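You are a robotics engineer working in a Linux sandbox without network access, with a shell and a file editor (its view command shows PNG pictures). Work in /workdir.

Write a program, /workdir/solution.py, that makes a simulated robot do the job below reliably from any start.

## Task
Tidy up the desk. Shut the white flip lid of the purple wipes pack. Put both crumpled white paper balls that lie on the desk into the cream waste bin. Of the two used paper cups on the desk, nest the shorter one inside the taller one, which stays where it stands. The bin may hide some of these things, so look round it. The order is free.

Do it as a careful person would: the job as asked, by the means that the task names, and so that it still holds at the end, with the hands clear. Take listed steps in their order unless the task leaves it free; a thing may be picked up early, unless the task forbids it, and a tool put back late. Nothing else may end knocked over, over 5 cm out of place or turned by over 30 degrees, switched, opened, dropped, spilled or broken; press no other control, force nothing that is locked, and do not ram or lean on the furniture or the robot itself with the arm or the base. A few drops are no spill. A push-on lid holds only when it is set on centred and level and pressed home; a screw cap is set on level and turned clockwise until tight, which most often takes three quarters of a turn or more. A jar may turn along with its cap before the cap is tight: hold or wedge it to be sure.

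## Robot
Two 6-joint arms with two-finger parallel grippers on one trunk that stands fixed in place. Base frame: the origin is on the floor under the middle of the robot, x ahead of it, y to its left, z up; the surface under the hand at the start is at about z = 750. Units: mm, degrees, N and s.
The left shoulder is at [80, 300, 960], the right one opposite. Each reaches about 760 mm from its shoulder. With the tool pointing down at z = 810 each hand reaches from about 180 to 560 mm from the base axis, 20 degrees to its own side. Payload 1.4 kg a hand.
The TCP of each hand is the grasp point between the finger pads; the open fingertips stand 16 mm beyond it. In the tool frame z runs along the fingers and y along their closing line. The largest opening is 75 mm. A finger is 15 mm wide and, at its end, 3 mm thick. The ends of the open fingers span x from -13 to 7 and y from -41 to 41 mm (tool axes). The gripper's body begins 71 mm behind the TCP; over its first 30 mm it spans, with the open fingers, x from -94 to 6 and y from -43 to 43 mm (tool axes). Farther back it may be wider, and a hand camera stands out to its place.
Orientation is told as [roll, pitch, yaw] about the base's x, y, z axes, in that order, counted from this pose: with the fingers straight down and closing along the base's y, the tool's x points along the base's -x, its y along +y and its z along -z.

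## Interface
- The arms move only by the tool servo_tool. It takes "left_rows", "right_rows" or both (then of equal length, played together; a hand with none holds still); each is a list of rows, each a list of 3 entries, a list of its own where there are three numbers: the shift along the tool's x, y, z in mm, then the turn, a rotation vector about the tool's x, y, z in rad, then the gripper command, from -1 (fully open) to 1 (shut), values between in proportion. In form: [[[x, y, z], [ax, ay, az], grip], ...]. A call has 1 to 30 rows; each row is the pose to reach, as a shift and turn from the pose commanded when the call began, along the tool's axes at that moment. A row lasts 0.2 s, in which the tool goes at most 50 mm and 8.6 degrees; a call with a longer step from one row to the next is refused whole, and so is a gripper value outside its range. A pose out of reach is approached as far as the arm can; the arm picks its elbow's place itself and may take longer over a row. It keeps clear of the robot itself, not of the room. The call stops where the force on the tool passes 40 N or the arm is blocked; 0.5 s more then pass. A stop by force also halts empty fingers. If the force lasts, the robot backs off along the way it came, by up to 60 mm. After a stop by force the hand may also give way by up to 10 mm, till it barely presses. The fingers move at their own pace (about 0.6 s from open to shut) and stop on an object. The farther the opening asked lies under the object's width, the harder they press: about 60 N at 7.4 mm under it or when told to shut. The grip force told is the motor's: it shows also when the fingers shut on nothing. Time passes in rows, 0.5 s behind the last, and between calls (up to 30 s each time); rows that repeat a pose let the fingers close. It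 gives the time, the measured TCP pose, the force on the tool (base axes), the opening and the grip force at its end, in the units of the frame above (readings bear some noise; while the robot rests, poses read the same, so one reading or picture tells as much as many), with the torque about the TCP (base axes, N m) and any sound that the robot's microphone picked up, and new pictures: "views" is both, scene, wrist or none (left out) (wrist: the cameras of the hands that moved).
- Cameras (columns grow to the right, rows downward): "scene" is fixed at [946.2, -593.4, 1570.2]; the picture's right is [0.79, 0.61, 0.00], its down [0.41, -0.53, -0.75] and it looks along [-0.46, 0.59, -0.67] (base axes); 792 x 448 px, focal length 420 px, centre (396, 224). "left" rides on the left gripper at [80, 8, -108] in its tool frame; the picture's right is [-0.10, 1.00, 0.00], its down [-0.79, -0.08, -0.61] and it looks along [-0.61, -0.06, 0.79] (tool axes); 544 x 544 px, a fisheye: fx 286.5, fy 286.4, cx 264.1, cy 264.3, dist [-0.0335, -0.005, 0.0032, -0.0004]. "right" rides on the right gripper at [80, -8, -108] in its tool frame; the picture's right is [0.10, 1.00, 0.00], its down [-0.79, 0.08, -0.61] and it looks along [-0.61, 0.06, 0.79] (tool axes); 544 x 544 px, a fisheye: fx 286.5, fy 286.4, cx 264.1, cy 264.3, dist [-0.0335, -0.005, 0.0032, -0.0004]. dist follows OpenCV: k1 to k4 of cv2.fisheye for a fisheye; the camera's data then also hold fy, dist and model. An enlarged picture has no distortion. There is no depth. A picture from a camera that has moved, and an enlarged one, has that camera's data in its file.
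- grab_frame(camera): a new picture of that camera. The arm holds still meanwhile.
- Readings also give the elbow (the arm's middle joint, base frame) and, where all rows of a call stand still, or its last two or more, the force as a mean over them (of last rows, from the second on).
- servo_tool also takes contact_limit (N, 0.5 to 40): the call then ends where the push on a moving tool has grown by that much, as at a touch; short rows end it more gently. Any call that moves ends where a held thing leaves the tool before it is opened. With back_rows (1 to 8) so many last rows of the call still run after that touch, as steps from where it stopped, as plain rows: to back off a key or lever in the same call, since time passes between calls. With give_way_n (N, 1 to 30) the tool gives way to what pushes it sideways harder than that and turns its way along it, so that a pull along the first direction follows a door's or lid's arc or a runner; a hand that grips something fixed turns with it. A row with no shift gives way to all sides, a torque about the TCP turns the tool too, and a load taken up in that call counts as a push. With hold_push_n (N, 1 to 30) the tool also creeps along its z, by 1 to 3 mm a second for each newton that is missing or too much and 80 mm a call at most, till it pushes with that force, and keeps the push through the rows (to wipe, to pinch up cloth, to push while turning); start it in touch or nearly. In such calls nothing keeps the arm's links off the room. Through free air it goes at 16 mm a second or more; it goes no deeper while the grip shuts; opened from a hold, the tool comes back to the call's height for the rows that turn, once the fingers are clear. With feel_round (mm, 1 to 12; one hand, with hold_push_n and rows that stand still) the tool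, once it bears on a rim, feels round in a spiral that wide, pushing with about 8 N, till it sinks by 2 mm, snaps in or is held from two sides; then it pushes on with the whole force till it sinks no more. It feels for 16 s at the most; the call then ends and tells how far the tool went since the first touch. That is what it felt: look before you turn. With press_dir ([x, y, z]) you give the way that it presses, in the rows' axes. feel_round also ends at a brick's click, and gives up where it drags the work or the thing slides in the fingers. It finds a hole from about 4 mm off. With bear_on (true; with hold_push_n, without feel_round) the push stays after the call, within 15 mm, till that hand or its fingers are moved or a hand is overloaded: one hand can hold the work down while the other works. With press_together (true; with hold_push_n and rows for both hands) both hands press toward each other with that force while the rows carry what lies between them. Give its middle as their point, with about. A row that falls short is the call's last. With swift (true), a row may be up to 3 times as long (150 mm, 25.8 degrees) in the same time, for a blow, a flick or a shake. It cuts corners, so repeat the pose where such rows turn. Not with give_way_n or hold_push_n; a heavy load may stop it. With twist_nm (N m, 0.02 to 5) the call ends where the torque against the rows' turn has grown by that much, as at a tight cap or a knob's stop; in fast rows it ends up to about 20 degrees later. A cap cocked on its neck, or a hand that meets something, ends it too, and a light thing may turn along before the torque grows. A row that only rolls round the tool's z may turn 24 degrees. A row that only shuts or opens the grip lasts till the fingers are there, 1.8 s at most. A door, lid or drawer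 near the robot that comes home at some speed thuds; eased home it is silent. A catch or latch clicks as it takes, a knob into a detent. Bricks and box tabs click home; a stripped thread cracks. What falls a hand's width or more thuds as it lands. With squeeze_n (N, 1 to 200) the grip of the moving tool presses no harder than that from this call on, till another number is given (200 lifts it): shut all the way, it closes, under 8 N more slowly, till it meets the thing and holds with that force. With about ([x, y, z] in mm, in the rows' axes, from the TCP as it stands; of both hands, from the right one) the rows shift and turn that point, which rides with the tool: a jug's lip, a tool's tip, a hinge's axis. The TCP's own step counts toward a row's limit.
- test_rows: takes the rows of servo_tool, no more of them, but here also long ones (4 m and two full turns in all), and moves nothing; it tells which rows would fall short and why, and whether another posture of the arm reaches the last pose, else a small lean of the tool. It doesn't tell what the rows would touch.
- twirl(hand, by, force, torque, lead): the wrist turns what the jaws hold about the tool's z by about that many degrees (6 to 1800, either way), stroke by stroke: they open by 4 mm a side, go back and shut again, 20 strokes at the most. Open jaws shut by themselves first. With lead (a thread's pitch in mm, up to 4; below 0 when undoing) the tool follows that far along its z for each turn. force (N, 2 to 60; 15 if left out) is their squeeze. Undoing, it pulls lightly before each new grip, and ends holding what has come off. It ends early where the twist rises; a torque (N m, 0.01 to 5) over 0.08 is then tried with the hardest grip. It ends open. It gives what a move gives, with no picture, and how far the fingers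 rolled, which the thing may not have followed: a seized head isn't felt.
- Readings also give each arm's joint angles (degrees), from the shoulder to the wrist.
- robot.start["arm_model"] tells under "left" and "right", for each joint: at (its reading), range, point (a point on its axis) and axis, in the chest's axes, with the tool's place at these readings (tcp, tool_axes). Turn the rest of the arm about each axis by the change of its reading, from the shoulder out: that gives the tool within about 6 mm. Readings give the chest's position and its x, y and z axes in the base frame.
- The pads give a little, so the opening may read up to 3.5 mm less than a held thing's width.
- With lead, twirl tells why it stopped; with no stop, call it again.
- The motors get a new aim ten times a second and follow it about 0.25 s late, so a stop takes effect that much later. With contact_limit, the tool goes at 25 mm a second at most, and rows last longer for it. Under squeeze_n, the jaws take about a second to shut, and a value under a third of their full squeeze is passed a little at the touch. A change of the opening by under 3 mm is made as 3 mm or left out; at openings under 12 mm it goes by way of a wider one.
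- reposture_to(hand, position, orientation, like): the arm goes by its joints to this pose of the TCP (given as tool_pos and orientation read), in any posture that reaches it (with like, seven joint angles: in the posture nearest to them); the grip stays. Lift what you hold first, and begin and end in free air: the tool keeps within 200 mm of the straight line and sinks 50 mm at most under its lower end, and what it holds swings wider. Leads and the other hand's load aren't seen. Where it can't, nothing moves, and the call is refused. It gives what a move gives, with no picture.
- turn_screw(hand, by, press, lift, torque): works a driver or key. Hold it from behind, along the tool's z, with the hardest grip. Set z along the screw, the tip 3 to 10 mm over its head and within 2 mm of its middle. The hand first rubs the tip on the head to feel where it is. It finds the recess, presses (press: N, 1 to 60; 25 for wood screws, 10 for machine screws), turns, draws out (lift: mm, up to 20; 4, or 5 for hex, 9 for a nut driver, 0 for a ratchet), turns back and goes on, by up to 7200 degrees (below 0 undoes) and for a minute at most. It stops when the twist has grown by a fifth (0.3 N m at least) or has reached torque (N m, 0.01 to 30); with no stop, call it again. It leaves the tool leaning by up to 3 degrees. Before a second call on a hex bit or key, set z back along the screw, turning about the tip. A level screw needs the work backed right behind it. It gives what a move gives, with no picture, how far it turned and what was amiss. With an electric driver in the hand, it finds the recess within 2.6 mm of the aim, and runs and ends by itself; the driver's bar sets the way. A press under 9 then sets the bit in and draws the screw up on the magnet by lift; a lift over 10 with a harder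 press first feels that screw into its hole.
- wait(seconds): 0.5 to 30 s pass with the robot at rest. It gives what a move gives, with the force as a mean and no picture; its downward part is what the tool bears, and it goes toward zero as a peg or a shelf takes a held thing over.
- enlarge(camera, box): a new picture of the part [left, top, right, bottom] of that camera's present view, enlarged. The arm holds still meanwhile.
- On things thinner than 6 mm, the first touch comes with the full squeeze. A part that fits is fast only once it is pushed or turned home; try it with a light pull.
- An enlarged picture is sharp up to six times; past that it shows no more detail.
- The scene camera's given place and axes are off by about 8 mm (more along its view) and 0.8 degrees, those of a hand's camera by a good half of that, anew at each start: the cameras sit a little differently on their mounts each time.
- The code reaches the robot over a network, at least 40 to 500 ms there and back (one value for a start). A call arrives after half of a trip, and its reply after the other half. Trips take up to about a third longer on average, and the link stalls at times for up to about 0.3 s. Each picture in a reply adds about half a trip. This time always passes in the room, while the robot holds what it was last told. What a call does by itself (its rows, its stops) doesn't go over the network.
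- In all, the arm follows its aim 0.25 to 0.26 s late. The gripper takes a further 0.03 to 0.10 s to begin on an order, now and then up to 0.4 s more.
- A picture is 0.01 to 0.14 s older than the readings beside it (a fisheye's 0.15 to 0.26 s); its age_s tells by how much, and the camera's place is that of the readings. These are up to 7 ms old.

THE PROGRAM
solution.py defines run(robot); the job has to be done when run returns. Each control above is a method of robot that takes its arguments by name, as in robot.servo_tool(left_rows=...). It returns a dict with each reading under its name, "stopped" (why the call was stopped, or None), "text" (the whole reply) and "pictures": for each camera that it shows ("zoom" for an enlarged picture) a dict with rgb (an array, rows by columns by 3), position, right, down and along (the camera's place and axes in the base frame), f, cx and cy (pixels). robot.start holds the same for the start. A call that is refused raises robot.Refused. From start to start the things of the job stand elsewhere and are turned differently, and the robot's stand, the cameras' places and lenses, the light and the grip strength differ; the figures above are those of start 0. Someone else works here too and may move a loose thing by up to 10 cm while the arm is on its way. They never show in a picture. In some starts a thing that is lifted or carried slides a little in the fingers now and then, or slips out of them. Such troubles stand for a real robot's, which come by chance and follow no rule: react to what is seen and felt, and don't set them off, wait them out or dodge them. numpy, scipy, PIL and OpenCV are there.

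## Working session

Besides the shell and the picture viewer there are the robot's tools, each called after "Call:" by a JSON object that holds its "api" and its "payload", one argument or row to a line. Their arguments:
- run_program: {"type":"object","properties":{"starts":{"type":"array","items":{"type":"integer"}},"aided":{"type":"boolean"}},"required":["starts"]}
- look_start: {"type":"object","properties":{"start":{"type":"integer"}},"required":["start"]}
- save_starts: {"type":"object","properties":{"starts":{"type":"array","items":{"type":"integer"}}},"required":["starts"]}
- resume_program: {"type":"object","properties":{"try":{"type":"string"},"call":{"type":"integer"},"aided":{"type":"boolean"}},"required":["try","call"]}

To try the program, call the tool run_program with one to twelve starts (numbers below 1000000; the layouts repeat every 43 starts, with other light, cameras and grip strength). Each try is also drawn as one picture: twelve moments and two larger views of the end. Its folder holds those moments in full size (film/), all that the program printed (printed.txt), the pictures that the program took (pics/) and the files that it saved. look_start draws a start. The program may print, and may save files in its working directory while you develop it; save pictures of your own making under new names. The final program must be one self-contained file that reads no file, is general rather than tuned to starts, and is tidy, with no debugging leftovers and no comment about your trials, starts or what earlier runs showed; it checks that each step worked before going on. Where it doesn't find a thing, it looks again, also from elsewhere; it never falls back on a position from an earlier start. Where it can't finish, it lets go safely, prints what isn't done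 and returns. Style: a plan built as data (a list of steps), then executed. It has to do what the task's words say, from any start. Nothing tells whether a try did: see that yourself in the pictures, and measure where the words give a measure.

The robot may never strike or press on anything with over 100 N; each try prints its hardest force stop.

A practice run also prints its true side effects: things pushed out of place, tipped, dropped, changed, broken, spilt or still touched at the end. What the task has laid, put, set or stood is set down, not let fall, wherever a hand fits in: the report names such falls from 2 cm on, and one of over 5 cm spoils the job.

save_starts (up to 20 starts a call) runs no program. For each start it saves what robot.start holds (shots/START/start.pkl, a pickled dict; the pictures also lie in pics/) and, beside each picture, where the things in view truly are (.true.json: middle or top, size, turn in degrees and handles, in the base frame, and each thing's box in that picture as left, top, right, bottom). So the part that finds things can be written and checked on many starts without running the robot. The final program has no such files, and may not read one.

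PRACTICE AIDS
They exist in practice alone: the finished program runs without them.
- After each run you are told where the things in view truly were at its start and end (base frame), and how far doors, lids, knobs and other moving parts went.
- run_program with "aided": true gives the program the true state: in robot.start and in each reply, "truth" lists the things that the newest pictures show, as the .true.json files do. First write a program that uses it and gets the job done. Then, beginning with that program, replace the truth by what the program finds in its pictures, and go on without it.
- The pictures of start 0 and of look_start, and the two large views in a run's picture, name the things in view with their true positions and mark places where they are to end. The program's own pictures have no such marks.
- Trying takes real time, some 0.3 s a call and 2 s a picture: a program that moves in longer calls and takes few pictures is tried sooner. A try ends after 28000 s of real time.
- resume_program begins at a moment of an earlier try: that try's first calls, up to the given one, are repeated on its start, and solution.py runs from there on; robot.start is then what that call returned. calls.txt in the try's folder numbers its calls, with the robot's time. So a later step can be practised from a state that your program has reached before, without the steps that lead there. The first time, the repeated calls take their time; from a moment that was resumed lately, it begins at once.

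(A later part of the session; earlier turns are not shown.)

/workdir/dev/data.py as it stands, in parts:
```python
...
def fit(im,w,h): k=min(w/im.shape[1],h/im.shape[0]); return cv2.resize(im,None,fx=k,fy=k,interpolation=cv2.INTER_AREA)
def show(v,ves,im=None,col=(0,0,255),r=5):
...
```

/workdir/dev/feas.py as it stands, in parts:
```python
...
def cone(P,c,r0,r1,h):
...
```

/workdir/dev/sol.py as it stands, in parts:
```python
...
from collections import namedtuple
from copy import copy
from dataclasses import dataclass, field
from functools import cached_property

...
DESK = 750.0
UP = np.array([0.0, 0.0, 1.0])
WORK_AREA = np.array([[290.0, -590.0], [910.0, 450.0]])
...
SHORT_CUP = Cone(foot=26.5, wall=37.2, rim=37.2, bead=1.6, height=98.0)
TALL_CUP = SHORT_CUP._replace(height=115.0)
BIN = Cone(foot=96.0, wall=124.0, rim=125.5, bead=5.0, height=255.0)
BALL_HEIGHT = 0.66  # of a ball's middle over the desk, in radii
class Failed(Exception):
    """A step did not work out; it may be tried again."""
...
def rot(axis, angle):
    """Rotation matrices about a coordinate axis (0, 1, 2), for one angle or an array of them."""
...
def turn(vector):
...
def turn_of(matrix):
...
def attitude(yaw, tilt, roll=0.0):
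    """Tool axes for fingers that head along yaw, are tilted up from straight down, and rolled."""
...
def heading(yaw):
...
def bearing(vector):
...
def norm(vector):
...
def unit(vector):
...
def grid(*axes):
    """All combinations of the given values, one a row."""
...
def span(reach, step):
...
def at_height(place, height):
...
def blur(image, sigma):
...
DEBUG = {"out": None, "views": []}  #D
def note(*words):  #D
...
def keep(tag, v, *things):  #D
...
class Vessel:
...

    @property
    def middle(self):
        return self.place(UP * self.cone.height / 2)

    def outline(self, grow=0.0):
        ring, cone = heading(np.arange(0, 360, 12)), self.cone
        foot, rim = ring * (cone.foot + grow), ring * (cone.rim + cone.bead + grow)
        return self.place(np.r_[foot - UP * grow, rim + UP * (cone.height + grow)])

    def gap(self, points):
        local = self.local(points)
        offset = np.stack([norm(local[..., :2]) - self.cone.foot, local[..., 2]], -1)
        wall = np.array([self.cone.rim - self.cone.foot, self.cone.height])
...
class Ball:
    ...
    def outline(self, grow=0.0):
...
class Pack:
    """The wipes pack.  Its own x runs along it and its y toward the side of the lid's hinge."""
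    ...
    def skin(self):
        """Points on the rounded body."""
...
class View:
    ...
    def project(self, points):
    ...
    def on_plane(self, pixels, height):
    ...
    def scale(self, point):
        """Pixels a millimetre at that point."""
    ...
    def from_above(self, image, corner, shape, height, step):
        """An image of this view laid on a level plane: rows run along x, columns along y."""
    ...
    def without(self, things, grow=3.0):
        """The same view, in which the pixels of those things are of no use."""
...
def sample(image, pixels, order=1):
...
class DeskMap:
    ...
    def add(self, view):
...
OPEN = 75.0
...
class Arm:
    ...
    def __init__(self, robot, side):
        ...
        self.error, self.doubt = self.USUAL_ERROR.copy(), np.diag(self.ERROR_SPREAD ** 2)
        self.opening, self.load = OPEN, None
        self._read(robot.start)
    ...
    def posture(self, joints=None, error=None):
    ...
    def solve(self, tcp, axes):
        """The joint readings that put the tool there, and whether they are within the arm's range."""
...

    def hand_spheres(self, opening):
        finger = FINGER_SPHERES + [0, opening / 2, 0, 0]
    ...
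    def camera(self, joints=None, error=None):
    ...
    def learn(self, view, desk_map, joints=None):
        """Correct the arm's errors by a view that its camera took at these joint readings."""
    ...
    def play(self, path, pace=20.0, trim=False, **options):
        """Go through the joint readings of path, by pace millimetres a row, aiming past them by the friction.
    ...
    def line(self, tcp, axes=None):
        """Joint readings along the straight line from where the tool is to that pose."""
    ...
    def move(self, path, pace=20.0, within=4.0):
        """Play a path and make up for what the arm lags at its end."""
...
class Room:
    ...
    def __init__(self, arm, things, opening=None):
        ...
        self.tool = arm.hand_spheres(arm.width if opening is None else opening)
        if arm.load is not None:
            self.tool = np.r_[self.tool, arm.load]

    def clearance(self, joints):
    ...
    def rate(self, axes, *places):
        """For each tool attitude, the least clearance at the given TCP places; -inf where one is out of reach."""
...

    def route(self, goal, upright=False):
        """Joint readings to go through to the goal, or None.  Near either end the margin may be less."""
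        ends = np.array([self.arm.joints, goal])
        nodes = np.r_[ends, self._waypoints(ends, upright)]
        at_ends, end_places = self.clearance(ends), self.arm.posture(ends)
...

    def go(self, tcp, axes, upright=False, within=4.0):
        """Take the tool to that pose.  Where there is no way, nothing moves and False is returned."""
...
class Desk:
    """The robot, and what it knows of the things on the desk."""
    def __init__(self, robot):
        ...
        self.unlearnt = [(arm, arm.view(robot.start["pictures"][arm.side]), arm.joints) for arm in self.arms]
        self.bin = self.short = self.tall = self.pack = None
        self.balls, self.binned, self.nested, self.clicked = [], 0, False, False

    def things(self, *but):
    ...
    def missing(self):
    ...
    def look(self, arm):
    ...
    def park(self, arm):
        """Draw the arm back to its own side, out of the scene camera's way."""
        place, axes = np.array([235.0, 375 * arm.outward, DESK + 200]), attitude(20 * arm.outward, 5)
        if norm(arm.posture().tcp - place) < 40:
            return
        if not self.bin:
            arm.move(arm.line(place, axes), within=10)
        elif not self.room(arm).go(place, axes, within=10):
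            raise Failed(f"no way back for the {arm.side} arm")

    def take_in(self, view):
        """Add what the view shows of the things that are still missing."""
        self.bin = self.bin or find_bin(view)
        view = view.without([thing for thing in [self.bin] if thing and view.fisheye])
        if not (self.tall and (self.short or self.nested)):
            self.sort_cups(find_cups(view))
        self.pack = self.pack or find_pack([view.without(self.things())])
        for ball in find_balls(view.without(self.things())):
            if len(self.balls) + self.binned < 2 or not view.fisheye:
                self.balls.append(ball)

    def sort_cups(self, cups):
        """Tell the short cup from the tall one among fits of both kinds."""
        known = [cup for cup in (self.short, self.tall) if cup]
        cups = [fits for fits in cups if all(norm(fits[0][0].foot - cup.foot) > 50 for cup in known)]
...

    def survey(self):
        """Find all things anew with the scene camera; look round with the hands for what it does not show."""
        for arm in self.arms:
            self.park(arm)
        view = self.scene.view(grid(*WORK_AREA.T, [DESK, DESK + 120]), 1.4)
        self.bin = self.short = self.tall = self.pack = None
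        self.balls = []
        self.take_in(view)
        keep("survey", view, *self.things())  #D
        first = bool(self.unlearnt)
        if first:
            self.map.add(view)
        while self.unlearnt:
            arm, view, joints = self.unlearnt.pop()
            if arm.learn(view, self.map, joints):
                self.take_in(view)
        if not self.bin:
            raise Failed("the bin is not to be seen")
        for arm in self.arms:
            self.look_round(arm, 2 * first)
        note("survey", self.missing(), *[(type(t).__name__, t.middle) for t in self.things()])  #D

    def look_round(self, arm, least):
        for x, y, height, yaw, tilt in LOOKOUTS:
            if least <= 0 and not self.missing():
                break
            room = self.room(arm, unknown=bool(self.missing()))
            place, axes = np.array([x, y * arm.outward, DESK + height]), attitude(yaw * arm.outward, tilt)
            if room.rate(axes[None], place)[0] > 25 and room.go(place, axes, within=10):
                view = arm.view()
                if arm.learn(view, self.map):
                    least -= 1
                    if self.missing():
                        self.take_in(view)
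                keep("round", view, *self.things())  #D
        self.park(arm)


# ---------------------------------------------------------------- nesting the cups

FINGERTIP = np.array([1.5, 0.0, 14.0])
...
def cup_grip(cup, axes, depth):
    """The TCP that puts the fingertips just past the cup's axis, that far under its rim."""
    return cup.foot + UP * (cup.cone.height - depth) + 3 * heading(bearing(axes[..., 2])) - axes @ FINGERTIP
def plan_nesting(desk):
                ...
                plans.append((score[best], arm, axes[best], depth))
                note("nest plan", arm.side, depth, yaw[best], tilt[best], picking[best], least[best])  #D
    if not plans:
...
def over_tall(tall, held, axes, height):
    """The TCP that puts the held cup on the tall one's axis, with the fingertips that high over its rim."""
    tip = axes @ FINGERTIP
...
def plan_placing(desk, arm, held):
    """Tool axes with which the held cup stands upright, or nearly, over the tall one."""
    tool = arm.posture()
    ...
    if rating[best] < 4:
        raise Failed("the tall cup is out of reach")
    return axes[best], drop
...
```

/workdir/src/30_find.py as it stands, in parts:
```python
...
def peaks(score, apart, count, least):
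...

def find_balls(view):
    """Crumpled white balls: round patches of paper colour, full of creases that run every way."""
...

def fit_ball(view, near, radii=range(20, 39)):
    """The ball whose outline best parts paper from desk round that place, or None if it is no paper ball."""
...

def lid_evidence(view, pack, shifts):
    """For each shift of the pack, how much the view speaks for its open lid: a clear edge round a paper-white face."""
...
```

View /workdir/dev/a.png

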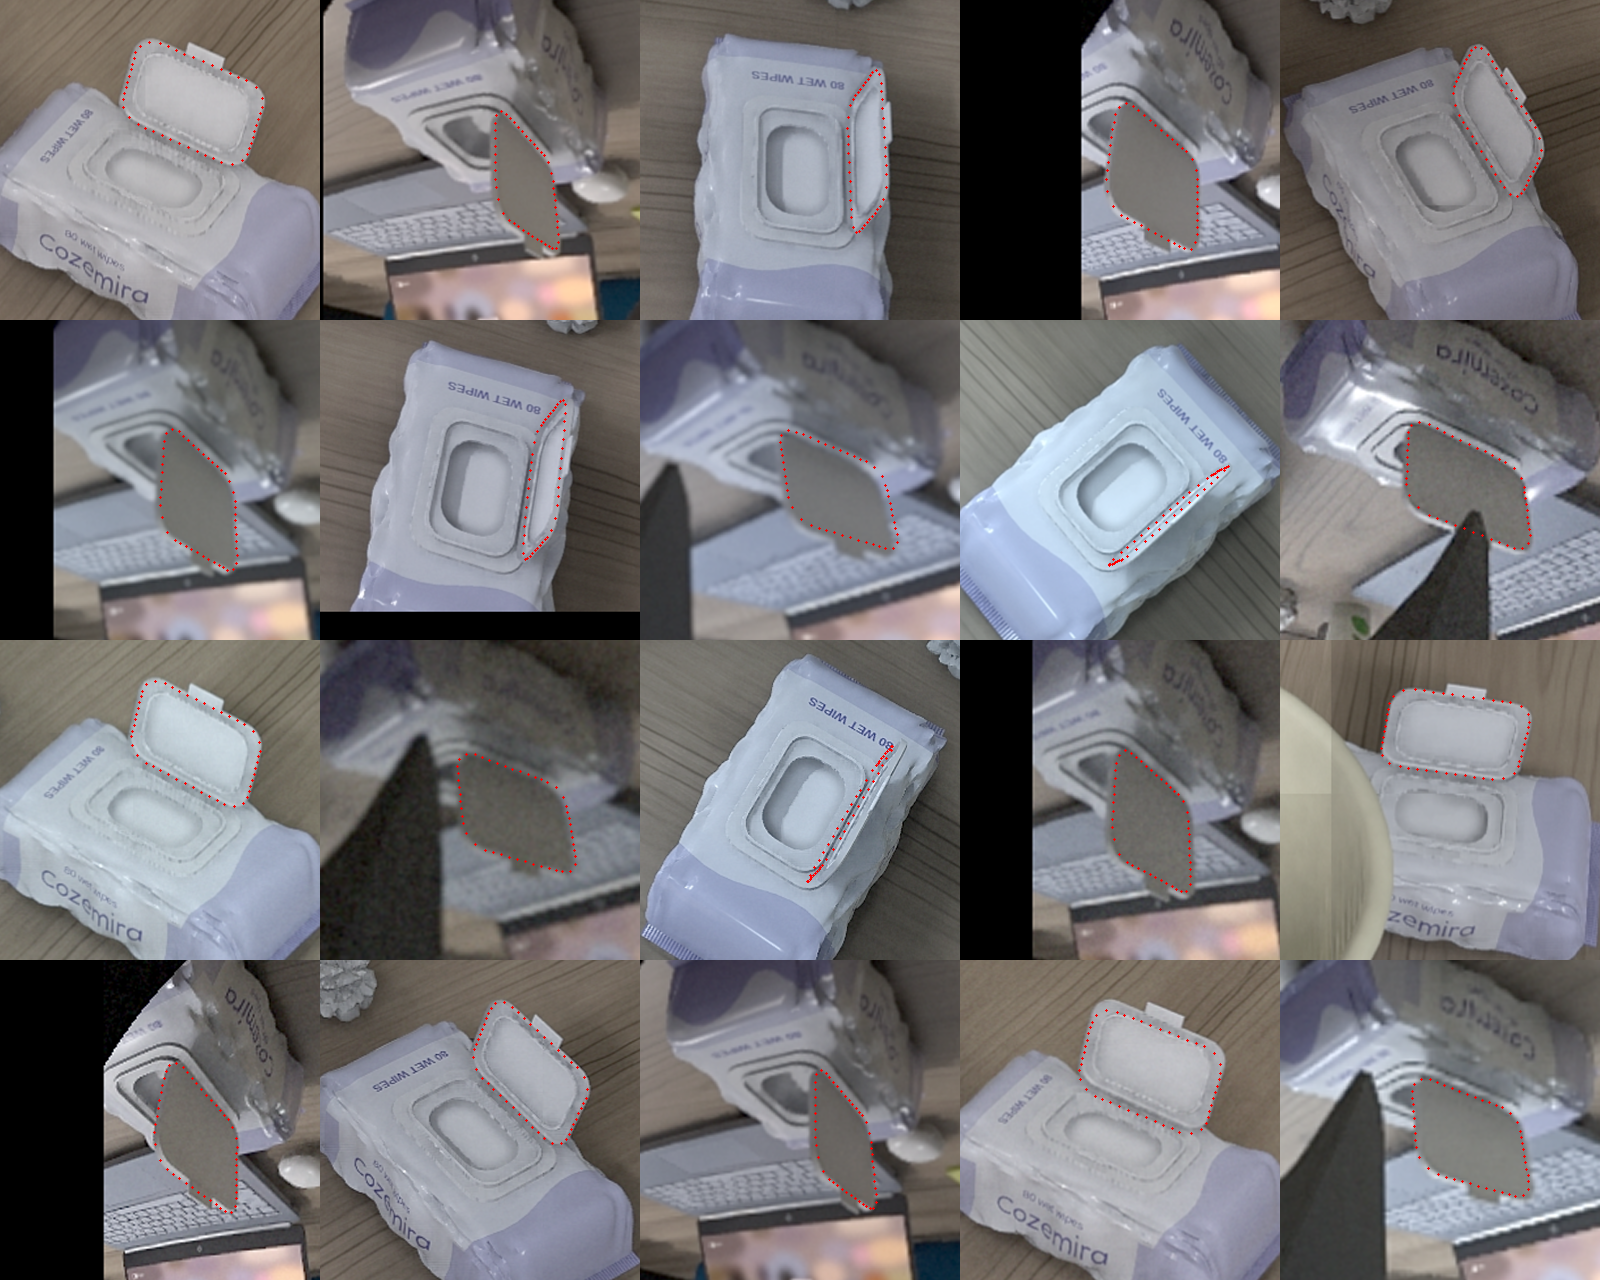

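```bash
cd /workdir; python3 - <<'E'
p='src/30_find.py'; s=open(p).read()
a=s.index("def fit_ball(view")
s=s[:a]+'''def fit_paper(view, near, radii):
    """The round patch of crumpled paper by that place, as a ball at the same distance, and the share of bare
    desk round it; None if there is none."""
    ray, reach, half = unit(near - view.position), 72, 48
    sideways = unit(np.cross(UP, ray))
    axes = np.array([sideways, np.cross(ray, sideways)])
    pixels = view.project(near + grid(span(reach, 1), span(reach, 1)) @ axes).reshape(2 * reach + 1, -1, 2)
    seen, white, bare, creased = (sample(layer.astype(np.float32), pixels)
                                  for layer in (view.usable, view.white, view.bare, view.creased))
    paper = seen * (white * np.minimum(creased / 0.012, 1) - bare)
    radial = norm(grid(span(half, 1), span(half, 1))).reshape(2 * half + 1, -1)
    fits = []
    for radius in radii:
        kernel = 1.0 * (radial < radius) * (radial > radius - 12) - (radial >= radius) * (radial < radius + 7)
        score = cv2.matchTemplate(paper, kernel.astype(np.float32), cv2.TM_CCORR) / radius
        fits.append((score.max(), radius, np.unravel_index(score.argmax(), score.shape)))
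    _, radius, (i, j) = max(fits)
    part = np.s_[i:i + len(radial), j:j + len(radial)]
    inside = (radial < radius - 3) & (seen[part] > 0.99)
    around = (radial > radius + 3) & (radial < radius + 10) & (seen[part] > 0.99)
    if inside.sum() < 0.4 * (radial < radius - 3).sum() or around.sum() < 400:
        return None
    crumpled = np.percentile(creased[part][inside], 25) * min(view.scale(near), 1.6)
    note("paper", radius, np.array([i, j]) + half - reach, white[part][inside].mean(), crumpled * 100, bare[part][around].mean(), view.scale(near)) if len(radii) < 15 else 0  #D
    if crumpled < 0.019 or white[part][inside].mean() < 0.85:
        return None
    return Ball(near + (np.array([i, j]) + half - reach) @ axes, radius), bare[part][around].mean()


def find_balls(view):
    """Crumpled white balls: round patches of paper colour, full of creases that run every way."""
    step, height = 2.0, 20.0
    creases = np.minimum(view.creased, 0.03) * view.white * view.usable
    score = blur(view.from_above(creases, WORK_AREA[0], work_area_cells(step), height, step), 6)
    fits = [fit_paper(view, at_height(WORK_AREA[0] + step * cell, height), range(20, 39)) for cell in peaks(score, 20, 14, 0.005)]
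    balls = []
    for patch, bare in filter(None, fits):
        middle = view.on_plane(view.project(patch.middle), BALL_HEIGHT * patch.radius)
        ball = Ball(middle, patch.radius * norm(middle - view.position) / norm(patch.middle - view.position))
        if bare > 0.55 and ball.radius > 23 and view.scale(middle) > 0.75 and all(other.gap(middle) > 0 for other in balls):
            balls.append(ball)
    return balls


def best_pack(pack, rate, *stages):
    """Shift and turn the pack to the place that rates best.  Each stage is a reach, a step and the turns to try."""
    for reach, step, turns in stages:
        shifts = grid(span(reach, step), span(reach, step), [0])
        scores = np.array([rate(Pack(pack.foot, pack.yaw + yaw), shifts) for yaw in turns])
        i, j = np.unravel_index(scores.argmax(), scores.shape)
        pack = Pack(pack.foot + shifts[j], pack.yaw + turns[i])
    return pack, scores.max()


def find_pack(views):
    """The purple pack with its lid, or None.  Its body must cover purple and white, and no bare desk."""
    step = 4.0
    purple = sum(view.from_above(view.purple & view.usable, WORK_AREA[0], work_area_cells(step), 35, step) for view in views)
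    found = peaks(blur(purple, 9), 25, 1, 0.04)
    if not found:
        return None
    likeness = [blur((view.usable * (0.7 * view.purple + 0.5 * view.white - 0.2 - 1.5 * view.bare)).astype(np.float32), 1.0)
                for view in views]

    def body(pack, shifts):
        points = pack.skin()[::3] + shifts[:, None]
        return sum(sample(like, view.project(points), order=0).mean(1) for view, like in zip(views, likeness))

    def whole(pack, shifts):
        return body(pack, shifts) + sum(lid_evidence(view, pack, shifts) for view in views)

    guess = Pack(at_height(WORK_AREA[0] + step * found[0], 0), 0.0)
    rough, score = best_pack(guess, body, (110, 11, span(84, 14)), (12, 3, span(12, 3)))
    pack, _ = best_pack(rough, whole, (20, 2, np.r_[span(21, 3), span(21, 3) + 180]), (2, 0.5, span(3, 1)))
    evidence = max(lid_evidence(view, pack, np.zeros((1, 3)))[0] for view in views)
    note('pack', rough.foot, rough.yaw, score, pack.foot, pack.yaw, evidence)  #D
    if evidence > 0.27:
        return pack if score > 0.15 else None
    return Pack(rough.foot, rough.yaw, lid_open=False) if score > 0.3 and len(views) == 1 else None


'''+s[s.index("def lid_evidence"):]
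a=s.index("def find_balls(view)"); b=s.index("def fit_paper(")
s=s[:a]+s[b:]
open(p,'w').write(s)

p='src/60_job.py'; s=open(p).read()
a=s.index("    def take_in(self, view)"); b=s.index("    def sort_cups")
s=s[:a]+'''    def take_in(self, view):
        """Add what the view shows of the things that are still missing."""
        self.bin = self.bin or find_bin(view)
        view = view.without([thing for thing in [self.bin] if thing and view.fisheye])
        if not (self.tall and (self.short or self.nested)):
            self.sort_cups(find_cups(view))
        views = [self.overview, view] if view.fisheye else [view]
        self.pack = self.pack or find_pack([one.without(self.things()) for one in views])
        for ball in find_balls(view.without(self.things())):
            if len(self.balls) + self.binned * view.fisheye < 2:
                self.balls.append(ball)
        self.binned = min(self.binned, 2 - len(self.balls))

'''+s[b:]
a=s.index("    def survey(self)"); b=s.index("    def look_round")
s=s[:a]+'''    def survey(self):
        """Find all things anew with the scene camera; look round with the hands for what it does not show."""
        for arm in self.arms:
            self.park(arm)
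        self.overview = self.scene.view(grid(*WORK_AREA.T, [DESK, DESK + 120]), 1.4)
        last_bin, last_pack = self.bin, self.pack
        self.bin, self.short, self.balls = None, None, []
        self.tall = self.tall if self.nested else None
        self.pack = last_pack if self.clicked else None
        self.take_in(self.overview)
        keep("survey", self.overview, *self.things())  #D
        first = bool(self.unlearnt)
        if first:
            self.map.add(self.overview)
        while self.unlearnt:
            arm, view, joints = self.unlearnt.pop()
            if arm.learn(view, self.map, joints):
                self.take_in(view)
        if not self.bin:
            self.bin = last_bin
            raise Failed("the bin is not to be seen")
        for arm in self.arms:
            self.look_round(arm, 2 * first)
        if self.pack and last_pack and not self.pack.lid_open:
            self.pack.yaw += 180 * round((last_pack.yaw - self.pack.yaw) / 180)
        self.surveyed = True
        note("survey", self.missing(), *[(type(t).__name__, t.middle) for t in self.things()])  #D

    def find_again(self, arm, vessel):
        """A standing vessel near its last place, as the scene camera or the hand's camera shows it."""
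        around = np.concatenate([vessel.outline() + shift for shift in grid([-110, 110], [-110, 110], [0])])
        for view in filter(None, [self.scene.view(around, 1.4), arm.view()]):
            view = view.without([arm.load] if arm.load else [])
            guesses = [vessel] + [guess for guess in rim_candidates(view, vessel.cone, 5) if norm(guess.foot - vessel.foot) < 140]
            found, share = max((fit_standing(view, guess, 16) for guess in guesses), key=lambda fit: fit[1])
            note("again", vessel.cone.height, found.foot, found.foot - vessel.foot, share); keep("again", view, found)  #D
            if share > (0.4 if vessel.cone is BIN else 0.65):
                return found
        raise Failed("the bin or the tall cup is no longer to be seen")

'''+s[b:]
s=s.replace("        self.bin = self.short = self.tall = self.pack = None\n        self.balls, self.binned, self.nested, self.clicked = [], 0, False, False",
"        self.overview = self.bin = self.short = self.tall = self.pack = None\n        self.balls, self.binned = [], 0\n        self.nested = self.clicked = self.surveyed = False")
s=s.replace('''        """Draw the arm back to its own side, out of the scene camera's way."""
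''','''        """Draw the arm back to its own side, out of the scene camera's way."""
        if arm.opening < OPEN and self.room(arm, opening=OPEN).clearance(arm.joints) > 5:
            arm.grip(OPEN)
''')
s=s.replace('''            arm.move(arm.line(place, axes), within=10)
        elif not self.room(arm).go(place, axes, within=10):
            raise Failed(f"no way back for the {arm.side} arm")
''','''            arm.move(arm.line(place, axes), within=10)
        else:
            self.room(arm).go(place, axes, within=10)
''')
s=s.replace('''            if room.rate(axes[None], place)[0] > 25 and room.go(place, axes, within=10):
''','''            if room.rate(axes[None], place)[0] > 25 and room.route(place, axes) is not None:
                room.go(place, axes, within=10)
''')
open(p,'w').write(s)

p='src/50_plan.py'; s=open(p).read()
s=s.replace('''        if arm.load is not None:
            self.tool = np.r_[self.tool, arm.load]
''','''        if arm.held:
            self.tool = np.r_[self.tool, arm.held.spheres()]
''')
s=s.replace('''    def route(self, goal, upright=False):
        """Joint readings to go through to the goal, or None.  Near either end the margin may be less."""
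        ends = np.array([self.arm.joints, goal])
''','''    def route(self, tcp, axes, upright=False):
        """Joint readings to go through to that pose, or None.  Near either end the margin may be less."""
        goal, reachable = self.arm.solve(tcp, axes)
        if not reachable:
            return None
        ends = np.array([self.arm.joints, goal])
''')
a=s.index("    def go(self")
s=s[:a]+'''    def go(self, tcp, axes, within=4.0):
        """Take the tool to that pose; a held cup stays upright."""
        route = self.route(tcp, axes, upright=isinstance(self.arm.held, Vessel))
        if route is None:
            raise Failed(f"there is no free way for the {self.arm.side} arm")
        for joints in route[:-1]:
            self.arm.move([joints], within=7.0)
        self.arm.move(route[-1:], within=within)


'''
open(p,'w').write(s)

p='src/40_arm.py'; s=open(p).read()
s=s.replace("self.opening, self.load = OPEN, None","self.opening, self.held = OPEN, None")
s=s.replace('''    def hand_spheres(self, opening):''','''    @property
    def load(self):
        """What the hand holds (held, in the tool frame), in the desk frame."""
        tool = self.posture()
        return self.held and self.held.moved(tool.tcp, tool.axes)

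    @load.setter
    def load(self, thing):
        tool = self.posture()
        self.held = thing and thing.moved(-tool.tcp @ tool.axes, tool.axes.T)

    def hand_spheres(self, opening):''')
open(p,'w').write(s)

p='src/15_things.py'; s=open(p).read()
s=s.replace('''    def gap(self, points):
        local = self.local(points)
''','''    def moved(self, shift, axes):
        return Vessel(self.cone, shift + axes @ self.foot, axes @ self.lean, self.oval)

    def spheres(self):
        """Spheres that cover a cup."""
        ring = heading(np.arange(0, 360, 45))
        return np.c_[self.place(np.r_[ring * 18 + UP * 9, ring * 26 + UP * 88, [UP * 48]]), [12] * 8 + [14] * 8 + [33]]

    def gap(self, points):
        local = self.local(points)
''')
s=s.replace('''    def gap(self, points):
        return norm(points - self.middle) - self.radius
''','''    def moved(self, shift, axes):
        return Ball(shift + axes @ self.middle, self.radius)

    def spheres(self):
        return np.r_[self.middle, self.radius][None]

    def gap(self, points):
        return norm(points - self.middle) - self.radius
''')
open(p,'w').write(s)
E
cat > src/65_balls.py <<'E'
# ---------------------------------------------------------------- binning the balls

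Grip = namedtuple("Grip", "score room arm thing axes depth")
BALL_SQUEEZE = 9.0
RUN_UP = 62.0


def best_grip(grips, least_room, what):
    grips = [grip for grip in grips if grip.room >= least_room]
    if not grips:
        raise Failed(f"there is too little room at {what}")
    return max(grips, key=lambda grip: grip.score)


def ball_grip(ball, axes, depth):
    """The TCP that puts the pads that far past the ball's middle."""
    return ball.middle + 4 * UP + depth * axes[..., 2]


def ball_grips(desk, arm, ball):
    yaw, tilt, roll = grid(span(90, 9), np.arange(5, 75, 4), span(60, 15)).T
    axes = attitude(yaw, tilt, roll)
    for depth in (0, -7, -14):
        grip = ball_grip(ball, axes, depth)
        rating = desk.room(arm, ball, opening=OPEN).rate(axes, grip, grip - RUN_UP * axes[..., 2])
        awry = 0.03 * np.abs(yaw - bearing(ball.middle - arm.base)) + 0.06 * tilt + 12 * np.abs(axes[:, 2, 1])
        score = np.minimum(rating, 15) + 0.5 * depth - awry
        best = score.argmax()
        note("ball grip", arm.side, ball.middle, depth, yaw[best], tilt[best], roll[best], rating[best]) if rating[best] > 0 else 0  #D
        yield Grip(score[best], rating[best], arm, ball, axes[best], depth)


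def sight_ball(view, ball):
    """The ball, set right across the line of sight of a hand's camera."""
    found = fit_paper(view, ball.middle, range(round(ball.radius) - 5, round(ball.radius) + 6))
    keep("ball", view, found[0] if found else ball)  #D
    if not found or abs(found[0].radius - ball.radius) > 4.4:
        raise Failed("a paper ball is not where it was")
    return Ball(found[0].middle, ball.radius)


def pick_ball(desk, grip):
    arm, axes = grip.arm, grip.axes
    arm.grip(OPEN)
    desk.room(arm).go(ball_grip(grip.thing, axes, grip.depth - RUN_UP), axes)
    ball = sight_ball(desk.look(arm), grip.thing)
    places = [ball_grip(ball, axes, grip.depth - short) for short in (RUN_UP - 15, 0)]
    for place in places:
        place[2] = max(place[2], ball_grip(grip.thing, axes, grip.depth)[2] - 2)
    if desk.room(arm, grip.thing).rate(axes[None], *places)[0] < min(grip.room - 6, 4):
        raise Failed("a paper ball has moved to where the hand does not fit")
    for place in places:
        arm.move(arm.line(place, axes), pace=9, within=3)
    keep("at", arm.view(), ball)  #D
    desk.balls.remove(grip.thing)
    arm.grip(0, rows=8, squeeze_n=BALL_SQUEEZE)
    note("gripped", arm.width)  #D
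    arm.load = ball
    arm.move(arm.line(places[-1] - RUN_UP * axes[:, 2]), pace=10, within=8)
    keep("lifted", arm.view(), arm.load)  #D
    check_hold(arm, 6)


def check_hold(arm, least_width):
    arm.grip(0, rows=2)
    if arm.width < least_width:
        arm.held = None
        raise Failed(f"the {arm.side} fingers are empty")


def plan_drop(desk, arm):
    """TCP places over the bin and in its mouth, and the tool's axes."""
    yaw, tilt, aside, sunk = grid(span(90, 10), np.arange(5, 65, 5), [0, 25, 50], [-10, 10, 30]).T
    axes, toward = attitude(yaw, tilt), bearing(desk.bin.foot - arm.base)
    inside = desk.bin.foot - aside[:, None] * heading(toward) + (BIN.height - sunk)[:, None] * UP
    above = inside + (sunk + 65)[:, None] * UP
    rating = desk.room(arm, opening=OPEN).rate(axes, inside, above)
    best = np.argmax(np.minimum(rating, 28) + 0.12 * sunk - 0.1 * aside - 0.1 * tilt - 0.03 * np.abs(yaw - toward))
    note("drop", yaw[best], tilt[best], aside[best], sunk[best], rating[best])  #D
    if rating[best] < 10:
        raise Failed("the bin is out of reach")
    return above[best], inside[best], axes[best]


def drop_ball(desk, arm):
    for _ in range(3):
        above, inside, axes = plan_drop(desk, arm)
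        desk.room(arm).go(above, axes, within=8)
        planned, desk.bin = desk.bin, desk.find_again(arm, desk.bin)
        if norm(desk.bin.foot - planned.foot) < 10:
            break
    else:
        raise Failed("the bin does not stay in its place")
    check_hold(arm, 6)
    arm.move(arm.line(inside, axes), pace=12, within=8)
    arm.held = None
    arm.grip(OPEN, rows=6)
    keep("dropped", arm.view(), desk.bin)  #D
    desk.binned += 1
    arm.move(arm.line(above, axes), within=10)


def bin_ball(desk, least_room):
    if not desk.balls:
        raise Failed("a paper ball is not to be found")
    grips = [grip for ball in desk.balls for arm in desk.arms for grip in ball_grips(desk, arm, ball)]
    grip = best_grip(grips, least_room, "a paper ball")
    desk.surveyed = False
    with putting_back(desk, grip.arm, ball_grip(grip.thing, grip.axes, grip.depth), grip.axes, -RUN_UP * grip.axes[:, 2]):
        pick_ball(desk, grip)
        drop_ball(desk, grip.arm)


@contextmanager
def putting_back(desk, arm, place, axes, lift):
    """If the step fails with its thing still in the hand, set that down where it was taken."""
    try:
        yield
    except Failed as trouble:
        note("trouble", trouble)  #D
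        if arm.held:
            check_hold(arm, 6)
            desk.room(arm).go(place + lift, axes)
            arm.move(arm.line(place, axes), pace=6)
            let_go(arm, axes[:, 2] if isinstance(arm.held, Ball) else heading(bearing(axes[:, 2])))
        raise


def let_go(arm, approach):
    """Open the fingers little by little, and draw them back the way they came."""
    arm.held = None
    for opening in (arm.width + 3.2, arm.width + 6.4, arm.width + 9.6, OPEN):
        arm.grip(opening)
    arm.move(arm.line(arm.posture().tcp - 55 * approach), pace=6, within=8)


E
cat > src/70_cups.py <<'E'
# ---------------------------------------------------------------- nesting the cups

FINGERTIP = np.array([1.5, 0.0, 14.0])
CUP_SQUEEZE = 4.0
SEAT = 13.0  # how high the fingertips are over the tall cup's rim when they let go


def cup_grip(cup, axes, depth):
    """The TCP that puts the fingertips just past the cup's axis, that far under its rim."""
    return cup.foot + UP * (cup.cone.height - depth) + 3 * heading(bearing(axes[..., 2])) - axes @ FINGERTIP


def cup_grips(desk, arm):
    """Grips on the short cup from the side, so tilted that the hand also reaches the tall cup with it."""
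    yaws, tilts = span(85, 5), np.arange(46, 89, 2)
    yaw, tilt = grid(yaws, tilts).T
    axes, back = attitude(yaw, tilt), heading(yaw)
    seat = cup_grip(desk.tall, axes, -SEAT)
    placing = desk.room(arm, desk.short, desk.tall, opening=OPEN).rate(axes, seat, seat + UP * 70, seat - 55 * back)
    placing = np.minimum(placing, 25).reshape(len(yaws), -1).max(0)
    lean = np.abs(tilts - tilts[:, None])
    choice = np.argmax(placing - np.where(lean > 12, np.inf, lean), 1)
    placing, lean = np.tile(placing[choice], len(yaws)), np.tile(np.abs(tilts - tilts[choice]), len(yaws))
    for depth in (40, 34, 28, 22):
        grip = cup_grip(desk.short, axes, depth)
        picking = desk.room(arm, desk.short, opening=OPEN).rate(axes, grip, grip - 65 * back, grip + UP * 40)
        room = np.minimum(picking, placing)
        awry = 0.5 * lean + 0.03 * np.abs(yaw - bearing(desk.short.foot - arm.base)) + 0.06 * np.abs(tilt - 66)
        score = np.minimum(room, 20) + 0.1 * np.minimum(picking, 30) + 0.2 * depth - awry
        best = score.argmax()
        note("nest plan", arm.side, depth, yaw[best], tilt[best], lean[best], picking[best], placing[best]) if room[best] > 0 else 0  #D
        yield Grip(score[best], room[best], arm, desk.short, axes[best], depth)


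def sight_cup(view, cup, doubt):
    """A standing cup as a hand's camera shows it from near by; None where it is no longer there."""
    rough, _ = fit_vessel(view, cup, [doubt, doubt, 4, 0, 0])
    seen, share = fit_vessel(view, rough, [4, 4, 4, 1, 1], search=False)
    keep("cup", view, seen); note("cup", cup.cone.height, seen.foot, seen.middle - cup.middle, turn_of(seen.lean), share)  #D
    return Vessel(cup.cone, seen.middle - UP * cup.cone.height / 2) if share > 0.62 else None


def sight_held(arm):
    """See how the cup sits in the fingers, which squeeze it to an oval."""
    check_hold(arm, 45)
    view, cup = arm.view(), arm.load
    guesses = [Vessel(cup.cone, cup.foot, cup.lean, (1 + squash / 2.5, 1 - squash, 1)) for squash in (0.04, 0.07, 0.1, 0.13, 0.16)]
    seen, share = max((fit_vessel(view, guess, [6, 1.5, 12, 2, 8]) for guess in guesses), key=lambda fit: fit[1])
    keep("held", view, seen); note("held", seen.oval[1], (seen.middle - cup.middle) @ cup.lean, turn_of(cup.lean.T @ seen.lean), share, arm.width)  #D
    if share > 0.6:
        arm.load = seen


def pick_cup(desk, grip):
    arm, axes, cup = grip.arm, grip.axes, grip.thing
    yaw = bearing(axes[:, 2])
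    arm.grip(OPEN)
    desk.room(arm).go(cup_grip(cup, axes, grip.depth - 5) - 65 * heading(yaw), axes)
    desk.look(arm)
    for short, doubt in ((36, 14), (14, 6), (0, 5)):
        cup = sight_cup(arm.view(), cup, doubt)
        if not cup:
            raise Failed("the short cup is not where it was")
        arm.move(arm.line(cup_grip(cup, axes, grip.depth) - short * heading(yaw), axes), pace=7, within=2.5)
    cup = sight_cup(arm.view(), cup, 5) or cup
    off = (cup_grip(cup, axes, grip.depth) - arm.posture().tcp) @ rot(2, yaw)
    note("off", off)  #D
    desk.short = None
    arm.grip(0, rows=8, squeeze_n=CUP_SQUEEZE)
    arm.load = Vessel(cup.cone, cup.foot - off[1] * heading(yaw + 90), rot(2, yaw))
    arm.move(arm.line(arm.posture().tcp + UP * 30), pace=8, within=8)
    sight_held(arm)


def over_tall(tall, held, axes, height):
    """The TCP that puts the held cup on the tall one's axis, with the fingertips that high over its rim."""
    tip, inside = axes @ FINGERTIP, axes @ held.place(UP * 20)
    return np.concatenate([tall.foot[:2] - inside[..., :2], tall.foot[2] + tall.cone.height + height - tip[..., 2:]], -1)


def hanging(held):
    """How far the held cup's foot is under the fingertips."""
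    return held.local(FINGERTIP)[2]


def plan_placing(desk, arm):
    """Tool axes with which the held cup stands upright, or nearly, over the tall one."""
    upright = turn(np.degrees(np.cross(arm.load.lean[:, 2], UP))) @ arm.posture().axes
    yaw, lean = grid(span(85, 2.5), span(14, 1)).T
    axes = rot(2, yaw) @ rot(1, lean) @ rot(2, -bearing(upright[:, 2])) @ upright
    seat, hover = (over_tall(desk.tall, arm.held, axes, height) for height in (SEAT, hanging(arm.held) + 20))
    rating = desk.room(arm, desk.tall, opening=OPEN).rate(axes, seat, hover, seat - 55 * heading(yaw))
    best = np.argmax(np.minimum(rating, 24) - 0.8 * np.abs(lean) - 0.03 * np.abs(yaw - bearing(desk.tall.foot - arm.base)))
    note("placing", yaw[best], lean[best], rating[best], hanging(arm.held))  #D
    if rating[best] < 3:
        raise Failed("the tall cup is out of reach")
    return axes[best]


def hover_cup(desk, arm):
    """Bring the held cup over the tall one.  Gives that as the hand sees it, and the tool's axes."""
    for _ in range(4):
        axes, before = plan_placing(desk, arm), arm.held
        desk.room(arm).go(over_tall(desk.tall, arm.held, axes, hanging(arm.held) + 20), axes, within=6)
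        sight_held(arm)
        tall = sight_cup(arm.view().without([arm.load]), desk.tall, 16)
        if not tall:
            desk.tall = desk.find_again(arm, desk.tall)
        elif norm(turn_of(before.lean.T @ arm.held.lean)) < 4:
            return tall, axes
    raise Failed("the cups do not keep their places")


def sink_cup(arm, tall, axes):
    """Lower the held cup into the tall one, with a look at each stage, and let go."""
    for height in (hanging(arm.held) + 6, hanging(arm.held) - 12, (hanging(arm.held) - 12 + SEAT) / 2):
        arm.move(arm.line(over_tall(tall, arm.held, axes, height), axes), pace=6, within=3.5)
        tall = sight_cup(arm.view().without([arm.load]), tall, 6) or tall
        note("  over", arm.posture().tcp - over_tall(tall, arm.held, axes, height))  #D
    arm.move(arm.line(over_tall(tall, arm.held, axes, SEAT), axes), pace=4, within=5)
    sight_cup(arm.view().without([arm.load]), tall, 6); note("  over", arm.posture().tcp - over_tall(tall, arm.held, axes, SEAT))  #D
    let_go(arm, heading(bearing(axes[:, 2])))
    return tall


def sight_stack(view, tall):
    """Both cups as one cone, whose height tells how deep the short one sits; None if they do not show so."""
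    guesses = [Vessel(TALL_CUP._replace(height=float(height)), tall.foot) for height in range(115, 185, 5)]
    stack, share = max((fit_vessel(view, guess, [8, 8, 1.5, 0, 0]) for guess in guesses), key=lambda fit: fit[1])
    keep("stack", view, stack); note("stack", stack.cone.height, stack.foot - tall.foot, share)  #D
    return stack if share > 0.45 else None


def nest_cups(desk, least_room):
    if not (desk.short and desk.tall):
        raise Failed("a cup is not to be found")
    grip = best_grip([grip for arm in desk.arms for grip in cup_grips(desk, arm)], least_room, "the cups")
    arm, desk.surveyed = grip.arm, False
    with putting_back(desk, arm, cup_grip(grip.thing, grip.axes, grip.depth), grip.axes, 30 * UP):
        pick_cup(desk, grip)
        tall = sink_cup(arm, *hover_cup(desk, arm))
    stack = sight_stack(arm.view(), tall) or sight_stack(desk.scene.view(tall.outline(70), 2.0), tall)
    desk.tall = stack or tall
    desk.nested = bool(stack) and TALL_CUP.height + 5 < stack.cone.height < TALL_CUP.height + SHORT_CUP.height / 2
    if not desk.nested:
        raise Failed("the short cup does not sit in the tall one")


E
cat > src/75_lid.py <<'E'
# ---------------------------------------------------------------- shutting the lid

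# The way of the fingertips, from the hinge: across the pack and up.  It starts behind the lid and ends on it.
LID_SWEEP = np.array([[0, 46, 47], [0, -4, 42], [0, -36, 34], [0, -43, 14], [0, -43, 3]], float)
LID_PRESSES = (14, 24, 36, 50)  # how far the hand is aimed into the lid, in turn, till the catch clicks


def lid_sweep(pack, axes):
    return [pack.place(Pack.HINGE + point) - axes @ [3, 0, 16] for point in LID_SWEEP]


def lid_grips(desk, arm):
    pack = desk.pack
    yaw, tilt = grid(span(60, 5), np.arange(10, 60, 2.5)).T
    axes = attitude(yaw, tilt)
    sweep = lid_sweep(pack, axes)
    rating = desk.room(arm, pack, opening=0).rate(axes, *sweep, sweep[-1] - 30 * UP, sweep[-1] + 50 * UP)
    rating = np.minimum(rating, desk.room(arm, opening=0).rate(axes, sweep[0], lid_lookout(pack, axes)))
    score = np.minimum(rating, 25) - 0.1 * tilt - 6 * np.abs(np.sin(np.radians(yaw - pack.yaw)))
    best = score.argmax()
    note("lid", arm.side, yaw[best], tilt[best], rating[best]) if rating[best] > 0 else 0  #D
    yield Grip(score[best], rating[best], arm, pack, axes[best], 0)


def lid_lookout(pack, axes):
    return lid_sweep(pack, axes)[0] + 55 * heading(pack.yaw + 90) - 25 * axes[..., 2]


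def sight_lid(view, pack):
    """The pack, set right by its open lid in the view of a hand's camera."""
    seen, evidence = best_pack(pack, partial(lid_evidence, view), (12, 1.5, span(6, 2)), (1.5, 0.5, span(2, 1)))
    keep("lid", view, seen); note("lid seen", seen.foot - pack.foot, seen.yaw - pack.yaw, evidence)  #D
    if evidence < 0.2:
        raise Failed("the lid is not where it was")
    return seen


def shut_lid(desk, least_room):
    if not desk.pack:
        raise Failed("the wipes pack is not to be found")
    grip = best_grip([grip for arm in desk.arms for grip in lid_grips(desk, arm)], least_room, "the wipes pack")
    arm, axes, pack, desk.surveyed = grip.arm, grip.axes, grip.thing, False
    arm.grip(0, rows=6, squeeze_n=15)
    desk.room(arm).go(lid_lookout(pack, axes), axes)
    view = desk.look(arm)
    if pack.lid_open:
        pack = sight_lid(view, pack)
    *swing, touch = lid_sweep(pack, axes)
    for place in swing:
        arm.move(arm.line(place, axes), pace=8, within=5)
    pack.lid_open, desk.pack = False, pack
    keep("lid", arm.view(), pack)  #D
    for depth in LID_PRESSES:
        reply = arm.play([arm.solve(touch - depth * UP, axes)[0]], pace=4)
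        note("press", depth, arm.posture().tcp - touch, reply[arm.side + "_force"], reply["stopped"], "click" in reply["text"])  #D
        desk.clicked = "click" in reply["text"]
        if desk.clicked or reply["stopped"]:
            break
    arm.move(arm.line(touch + 50 * UP, axes), pace=10, within=10)
    keep("lid", arm.view(), pack)  #D
    if not desk.clicked:
        raise Failed("the lid's catch did not click")


E
cat > src/90_main.py <<'E'
# ---------------------------------------------------------------- the job

Step = namedtuple("Step", "what act done")
PLAN = [
    Step("put a paper ball into the bin", bin_ball, lambda desk: desk.binned >= 1),
    Step("put the other paper ball into the bin", bin_ball, lambda desk: desk.binned >= 2),
    Step("shut the lid of the wipes pack", shut_lid, lambda desk: desk.clicked),
    Step("nest the short cup in the tall one", nest_cups, lambda desk: desk.nested),
]
# The plan is gone through once for each of these.  A step that has less room than this waits for a later round.
ROUNDS = (12, 12, 8, 6, 4, 4, 3)


def attempt(what, action, *arguments):
    """Do one thing; tell whether it went well."""
    try:
        note("==", what, *arguments[1:])  #D
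        action(*arguments)
    except Failed as trouble:
        print(f"Could not {what} this time: {trouble}.")
        note("FAILED", what, trouble)  #D
        return False
    return True


def run(robot):
    DEBUG["out"] = open("out.txt", "w")  #D
    desk = Desk(robot)
    for least_room in ROUNDS:
        for step in PLAN:
            if desk.surveyed or attempt("look over the desk", desk.survey):
                if not step.done(desk):
                    attempt(step.what, step.act, desk, least_room)
    left = [step.what for step in PLAN if not step.done(desk)]
    print("Not done: " + "; ".join(left) + "." if left else "The desk is tidy.")
    note("END", left, time.process_time())  #D
E
sed -i 's/^from copy import copy/from contextlib import contextmanager\nfrom copy import copy/; s/from functools import cached_property/from functools import cached_property, partial/' src/10_head.py
bash dev/build.sh; cd dev; cat > t_plan.py <<'E'
from data import *
from truth import things
import sol,time
sol.DEBUG['out']=sys.stdout
class R: start=pickle.load(open('/workdir/shots/0/start.pkl','rb'))
desk=Desk(R)
def setup(s):
    T=things(s); g=lambda n:[np.array(t['centre']) for t in T if t['name']==n]
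    desk.bin=Vessel(BIN,at_height(g('waste bin')[0],0)); desk.short=Vessel(SHORT_CUP,at_height(g('used paper cup')[0],0)); desk.tall=Vessel(TALL_CUP,at_height(g('tall used paper cup')[0],0))
    desk.pack=Pack(at_height(g('wet wipes pack')[0],0),0.); desk.balls=sorted([Ball(b,33. if b[1]<0 else 29.) for b in g('paper ball')],key=lambda b:b.middle[1])
    for a in desk.arms: a.error[:]=0; a.held=None; a.joints=a.solve(np.array([235.0, 375 * a.outward, DESK + 200]), attitude(20 * a.outward, 5))[0]
def desc(gs):
    g=max(gs,key=lambda g:g.score); z=g.axes[:,2]
    return '%3d(d%d y%d t%d r%d)'%(max(g.room,-99),g.depth,round(bearing(z)),round(np.degrees(np.arccos(-z[2]))),np.degrees(np.arcsin(g.axes[2,1])))
if __name__=='__main__':
  sol.note=lambda *w:None; L,Rr=desk.arms
  for s in (map(int,sys.argv[1:]) if sys.argv[1:] else range(31)):
    setup(s); t=time.time(); out=['near',desc(ball_grips(desk,L,desk.balls[-1])),'lid',desc(lid_grips(desk,L)),'far',desc(ball_grips(desk,Rr,desk.balls[0]))]
    sh=desk.short; desk.short=None; out+=[desc(ball_grips(desk,Rr,desk.balls[0]))]; desk.short=sh
    out+=['cup',desc(cup_grips(desk,Rr))]; desk.balls=[]; out+=[desc(cup_grips(desk,Rr))]
    print(s,*out)
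  print(time.time()-t)
E
python3 t_plan.py
```

```text
0 near  11(d0 y-9 t5 r0) lid  23(d0 y-10 t38 r0) far  17(d0 y18 t45 r0)  17(d0 y0 t45 r0) cup  20(d40 y25 t66 r0)  20(d40 y25 t66 r0)
1 near  11(d0 y-9 t5 r0) lid  23(d0 y-10 t40 r0) far  -1(d0 y18 t49 r22)  -1(d0 y18 t49 r22) cup  25(d40 y25 t62 r0)  25(d40 y25 t62 r0)
2 near  11(d0 y-9 t5 r0) lid  23(d0 y-10 t38 r0) far  14(d-7 y36 t53 r11)  14(d-7 y36 t53 r11) cup  25(d40 y40 t62 r0)  25(d40 y40 t62 r0)
3 near  11(d0 y-9 t5 r0) lid  23(d0 y-10 t38 r0) far  -3(d0 y-18 t45 r-10)  17(d0 y0 t45 r0) cup  16(d34 y-5 t70 r0)  20(d40 y-5 t66 r0)
4 near  11(d0 y-9 t5 r0) lid  23(d0 y-10 t40 r0) far  17(d0 y0 t45 r0)  17(d0 y0 t45 r0) cup  20(d40 y-35 t66 r0)  20(d40 y-35 t66 r0)
5 near  11(d0 y-9 t5 r0) lid  24(d0 y-30 t48 r0) far  11(d-7 y0 t57 r-12)  15(d-14 y0 t57 r-12) cup  15(d40 y15 t68 r0)  15(d40 y15 t68 r0)
6 near  11(d0 y-9 t5 r0) lid  23(d0 y-10 t38 r0) far   9(d0 y-9 t45 r-10)  17(d0 y0 t45 r0) cup   6(d40 y-5 t70 r0)  22(d28 y-5 t70 r0)
7 near  11(d0 y-9 t5 r0) lid  23(d0 y-10 t38 r0) far  17(d0 y0 t45 r0)  17(d0 y0 t45 r0) cup  11(d34 y35 t72 r0)  22(d28 y40 t70 r0)
8 near  11(d0 y-9 t5 r0) lid  23(d0 y-10 t40 r0) far  17(d0 y9 t45 r0)  17(d0 y9 t45 r0) cup  -6(d40 y20 t66 r0)  -6(d40 y20 t66 r0)
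9 near  11(d0 y-9 t5 r0) lid  25(d0 y-30 t50 r0) far -14(d0 y-18 t61 r0) -14(d0 y-18 t61 r0) cup  25(d40 y-5 t62 r0)  25(d40 y-5 t62 r0)
10 near  11(d0 y-9 t5 r0) lid  24(d0 y-30 t48 r0) far  -5(d0 y9 t61 r0)  15(d-14 y9 t57 r-12) cup  20(d40 y5 t66 r0)  20(d40 y5 t66 r0)
11 near  11(d0 y-9 t5 r0) lid  23(d0 y-10 t38 r0) far  17(d0 y9 t45 r0)  17(d0 y0 t45 r0) cup  21(d40 y30 t62 r0)  21(d40 y30 t62 r0)
12 near  11(d0 y-9 t5 r0) lid  23(d0 y-10 t38 r0) far  14(d-7 y-36 t53 r-11)  17(d0 y0 t45 r0) cup  19(d40 y-5 t66 r0)  19(d40 y-5 t66 r0)
13 near  11(d0 y-9 t5 r0) lid  22(d0 y-5 t30 r0) far  14(d0 y18 t33 r0)  15(d0 y9 t33 r0) cup  25(d40 y20 t62 r0)  25(d40 y20 t62 r0)
14 near  11(d0 y-9 t5 r0) lid  23(d0 y-10 t38 r0) far  17(d0 y0 t45 r0)  17(d0 y0 t45 r0) cup  25(d40 y35 t62 r0)  25(d40 y35 t62 r0)
15 near  11(d0 y-9 t5 r0) lid  22(d0 y-5 t25 r0) far  16(d0 y9 t33 r0)  16(d0 y9 t33 r0) cup  20(d40 y30 t66 r0)  20(d40 y30 t66 r0)
16 near  11(d0 y-9 t5 r0) lid  23(d0 y-10 t38 r0) far  17(d0 y0 t45 r0)  17(d0 y0 t45 r0) cup  25(d40 y40 t62 r0)  25(d40 y40 t62 r0)
17 near  11(d0 y-9 t5 r0) lid  25(d0 y-30 t50 r0) far   6(d-7 y18 t61 r25)   6(d-7 y18 t61 r25) cup  25(d40 y-5 t56 r0)  25(d40 y-5 t56 r0)
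18 near  11(d0 y-9 t5 r0) lid  25(d0 y-30 t50 r0) far   2(d0 y-9 t57 r12)  15(d-14 y0 t57 r-12) cup  20(d40 y0 t66 r0)  20(d40 y0 t66 r0)
19 near  11(d0 y-9 t5 r0) lid  24(d0 y-30 t48 r0) far   3(d-14 y-9 t57 r0)  15(d-14 y0 t57 r-12) cup  11(d34 y0 t72 r0)  11(d34 y0 t72 r0)
20 near  11(d0 y-9 t5 r0) lid  24(d0 y-30 t48 r0) far   9(d-14 y18 t57 r0)  15(d-14 y0 t57 r-12) cup  20(d40 y5 t66 r0)  20(d40 y5 t66 r0)
21 near  11(d0 y-9 t5 r0) lid  23(d0 y-10 t40 r0) far   5(d0 y18 t53 r11)  12(d0 y27 t53 r0) cup  25(d40 y-15 t62 r0)  25(d40 y-15 t62 r0)
22 near  11(d0 y-9 t5 r0) lid  23(d0 y-10 t40 r0) far   0(d0 y0 t53 r0)  14(d0 y27 t53 r0) cup  25(d40 y-10 t62 r0)  25(d40 y-10 t62 r0)
23 near  11(d0 y-9 t5 r0) lid  23(d0 y-10 t38 r0) far  13(d0 y36 t53 r0)  13(d0 y36 t53 r0) cup  25(d40 y30 t62 r0)  25(d40 y30 t62 r0)
24 near  11(d0 y-9 t5 r0) lid  22(d0 y-5 t28 r0) far  17(d0 y36 t49 r0)  17(d0 y36 t49 r0) cup  25(d40 y55 t62 r0)  25(d40 y55 t62 r0)
25 near  11(d0 y-9 t5 r0) lid  23(d0 y-10 t35 r0) far  18(d0 y-18 t49 r0)  17(d0 y0 t45 r0) cup  25(d40 y0 t62 r0)  25(d40 y0 t62 r0)
26 near  11(d0 y-9 t5 r0) lid  23(d0 y-10 t38 r0) far  17(d0 y0 t45 r0)  17(d0 y0 t45 r0) cup  25(d40 y-15 t56 r0)  25(d40 y-15 t56 r0)
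27 near  11(d0 y-9 t5 r0) lid  22(d0 y-5 t28 r0) far  16(d0 y0 t33 r0)  16(d0 y0 t33 r0) cup  17(d40 y40 t66 r0)  17(d40 y40 t66 r0)
28 near  11(d0 y-9 t5 r0) lid  23(d0 y-10 t38 r0) far  17(d0 y18 t45 r0)  17(d0 y0 t45 r0) cup  20(d40 y0 t66 r0)  20(d40 y0 t66 r0)
29 near  11(d0 y-9 t5 r0) lid  23(d0 y-10 t38 r0) far  17(d0 y0 t45 r0)  17(d0 y0 t45 r0) cup   9(d40 y35 t70 r0)  22(d28 y40 t70 r0)
30 near  11(d0 y-9 t5 r0) lid  25(d0 y-30 t50 r0) far   6(d-7 y18 t61 r25)   6(d-7 y18 t61 r25) cup  25(d40 y-15 t62 r0)  25(d40 y-15 t62 r0)
1.0738346576690674
```

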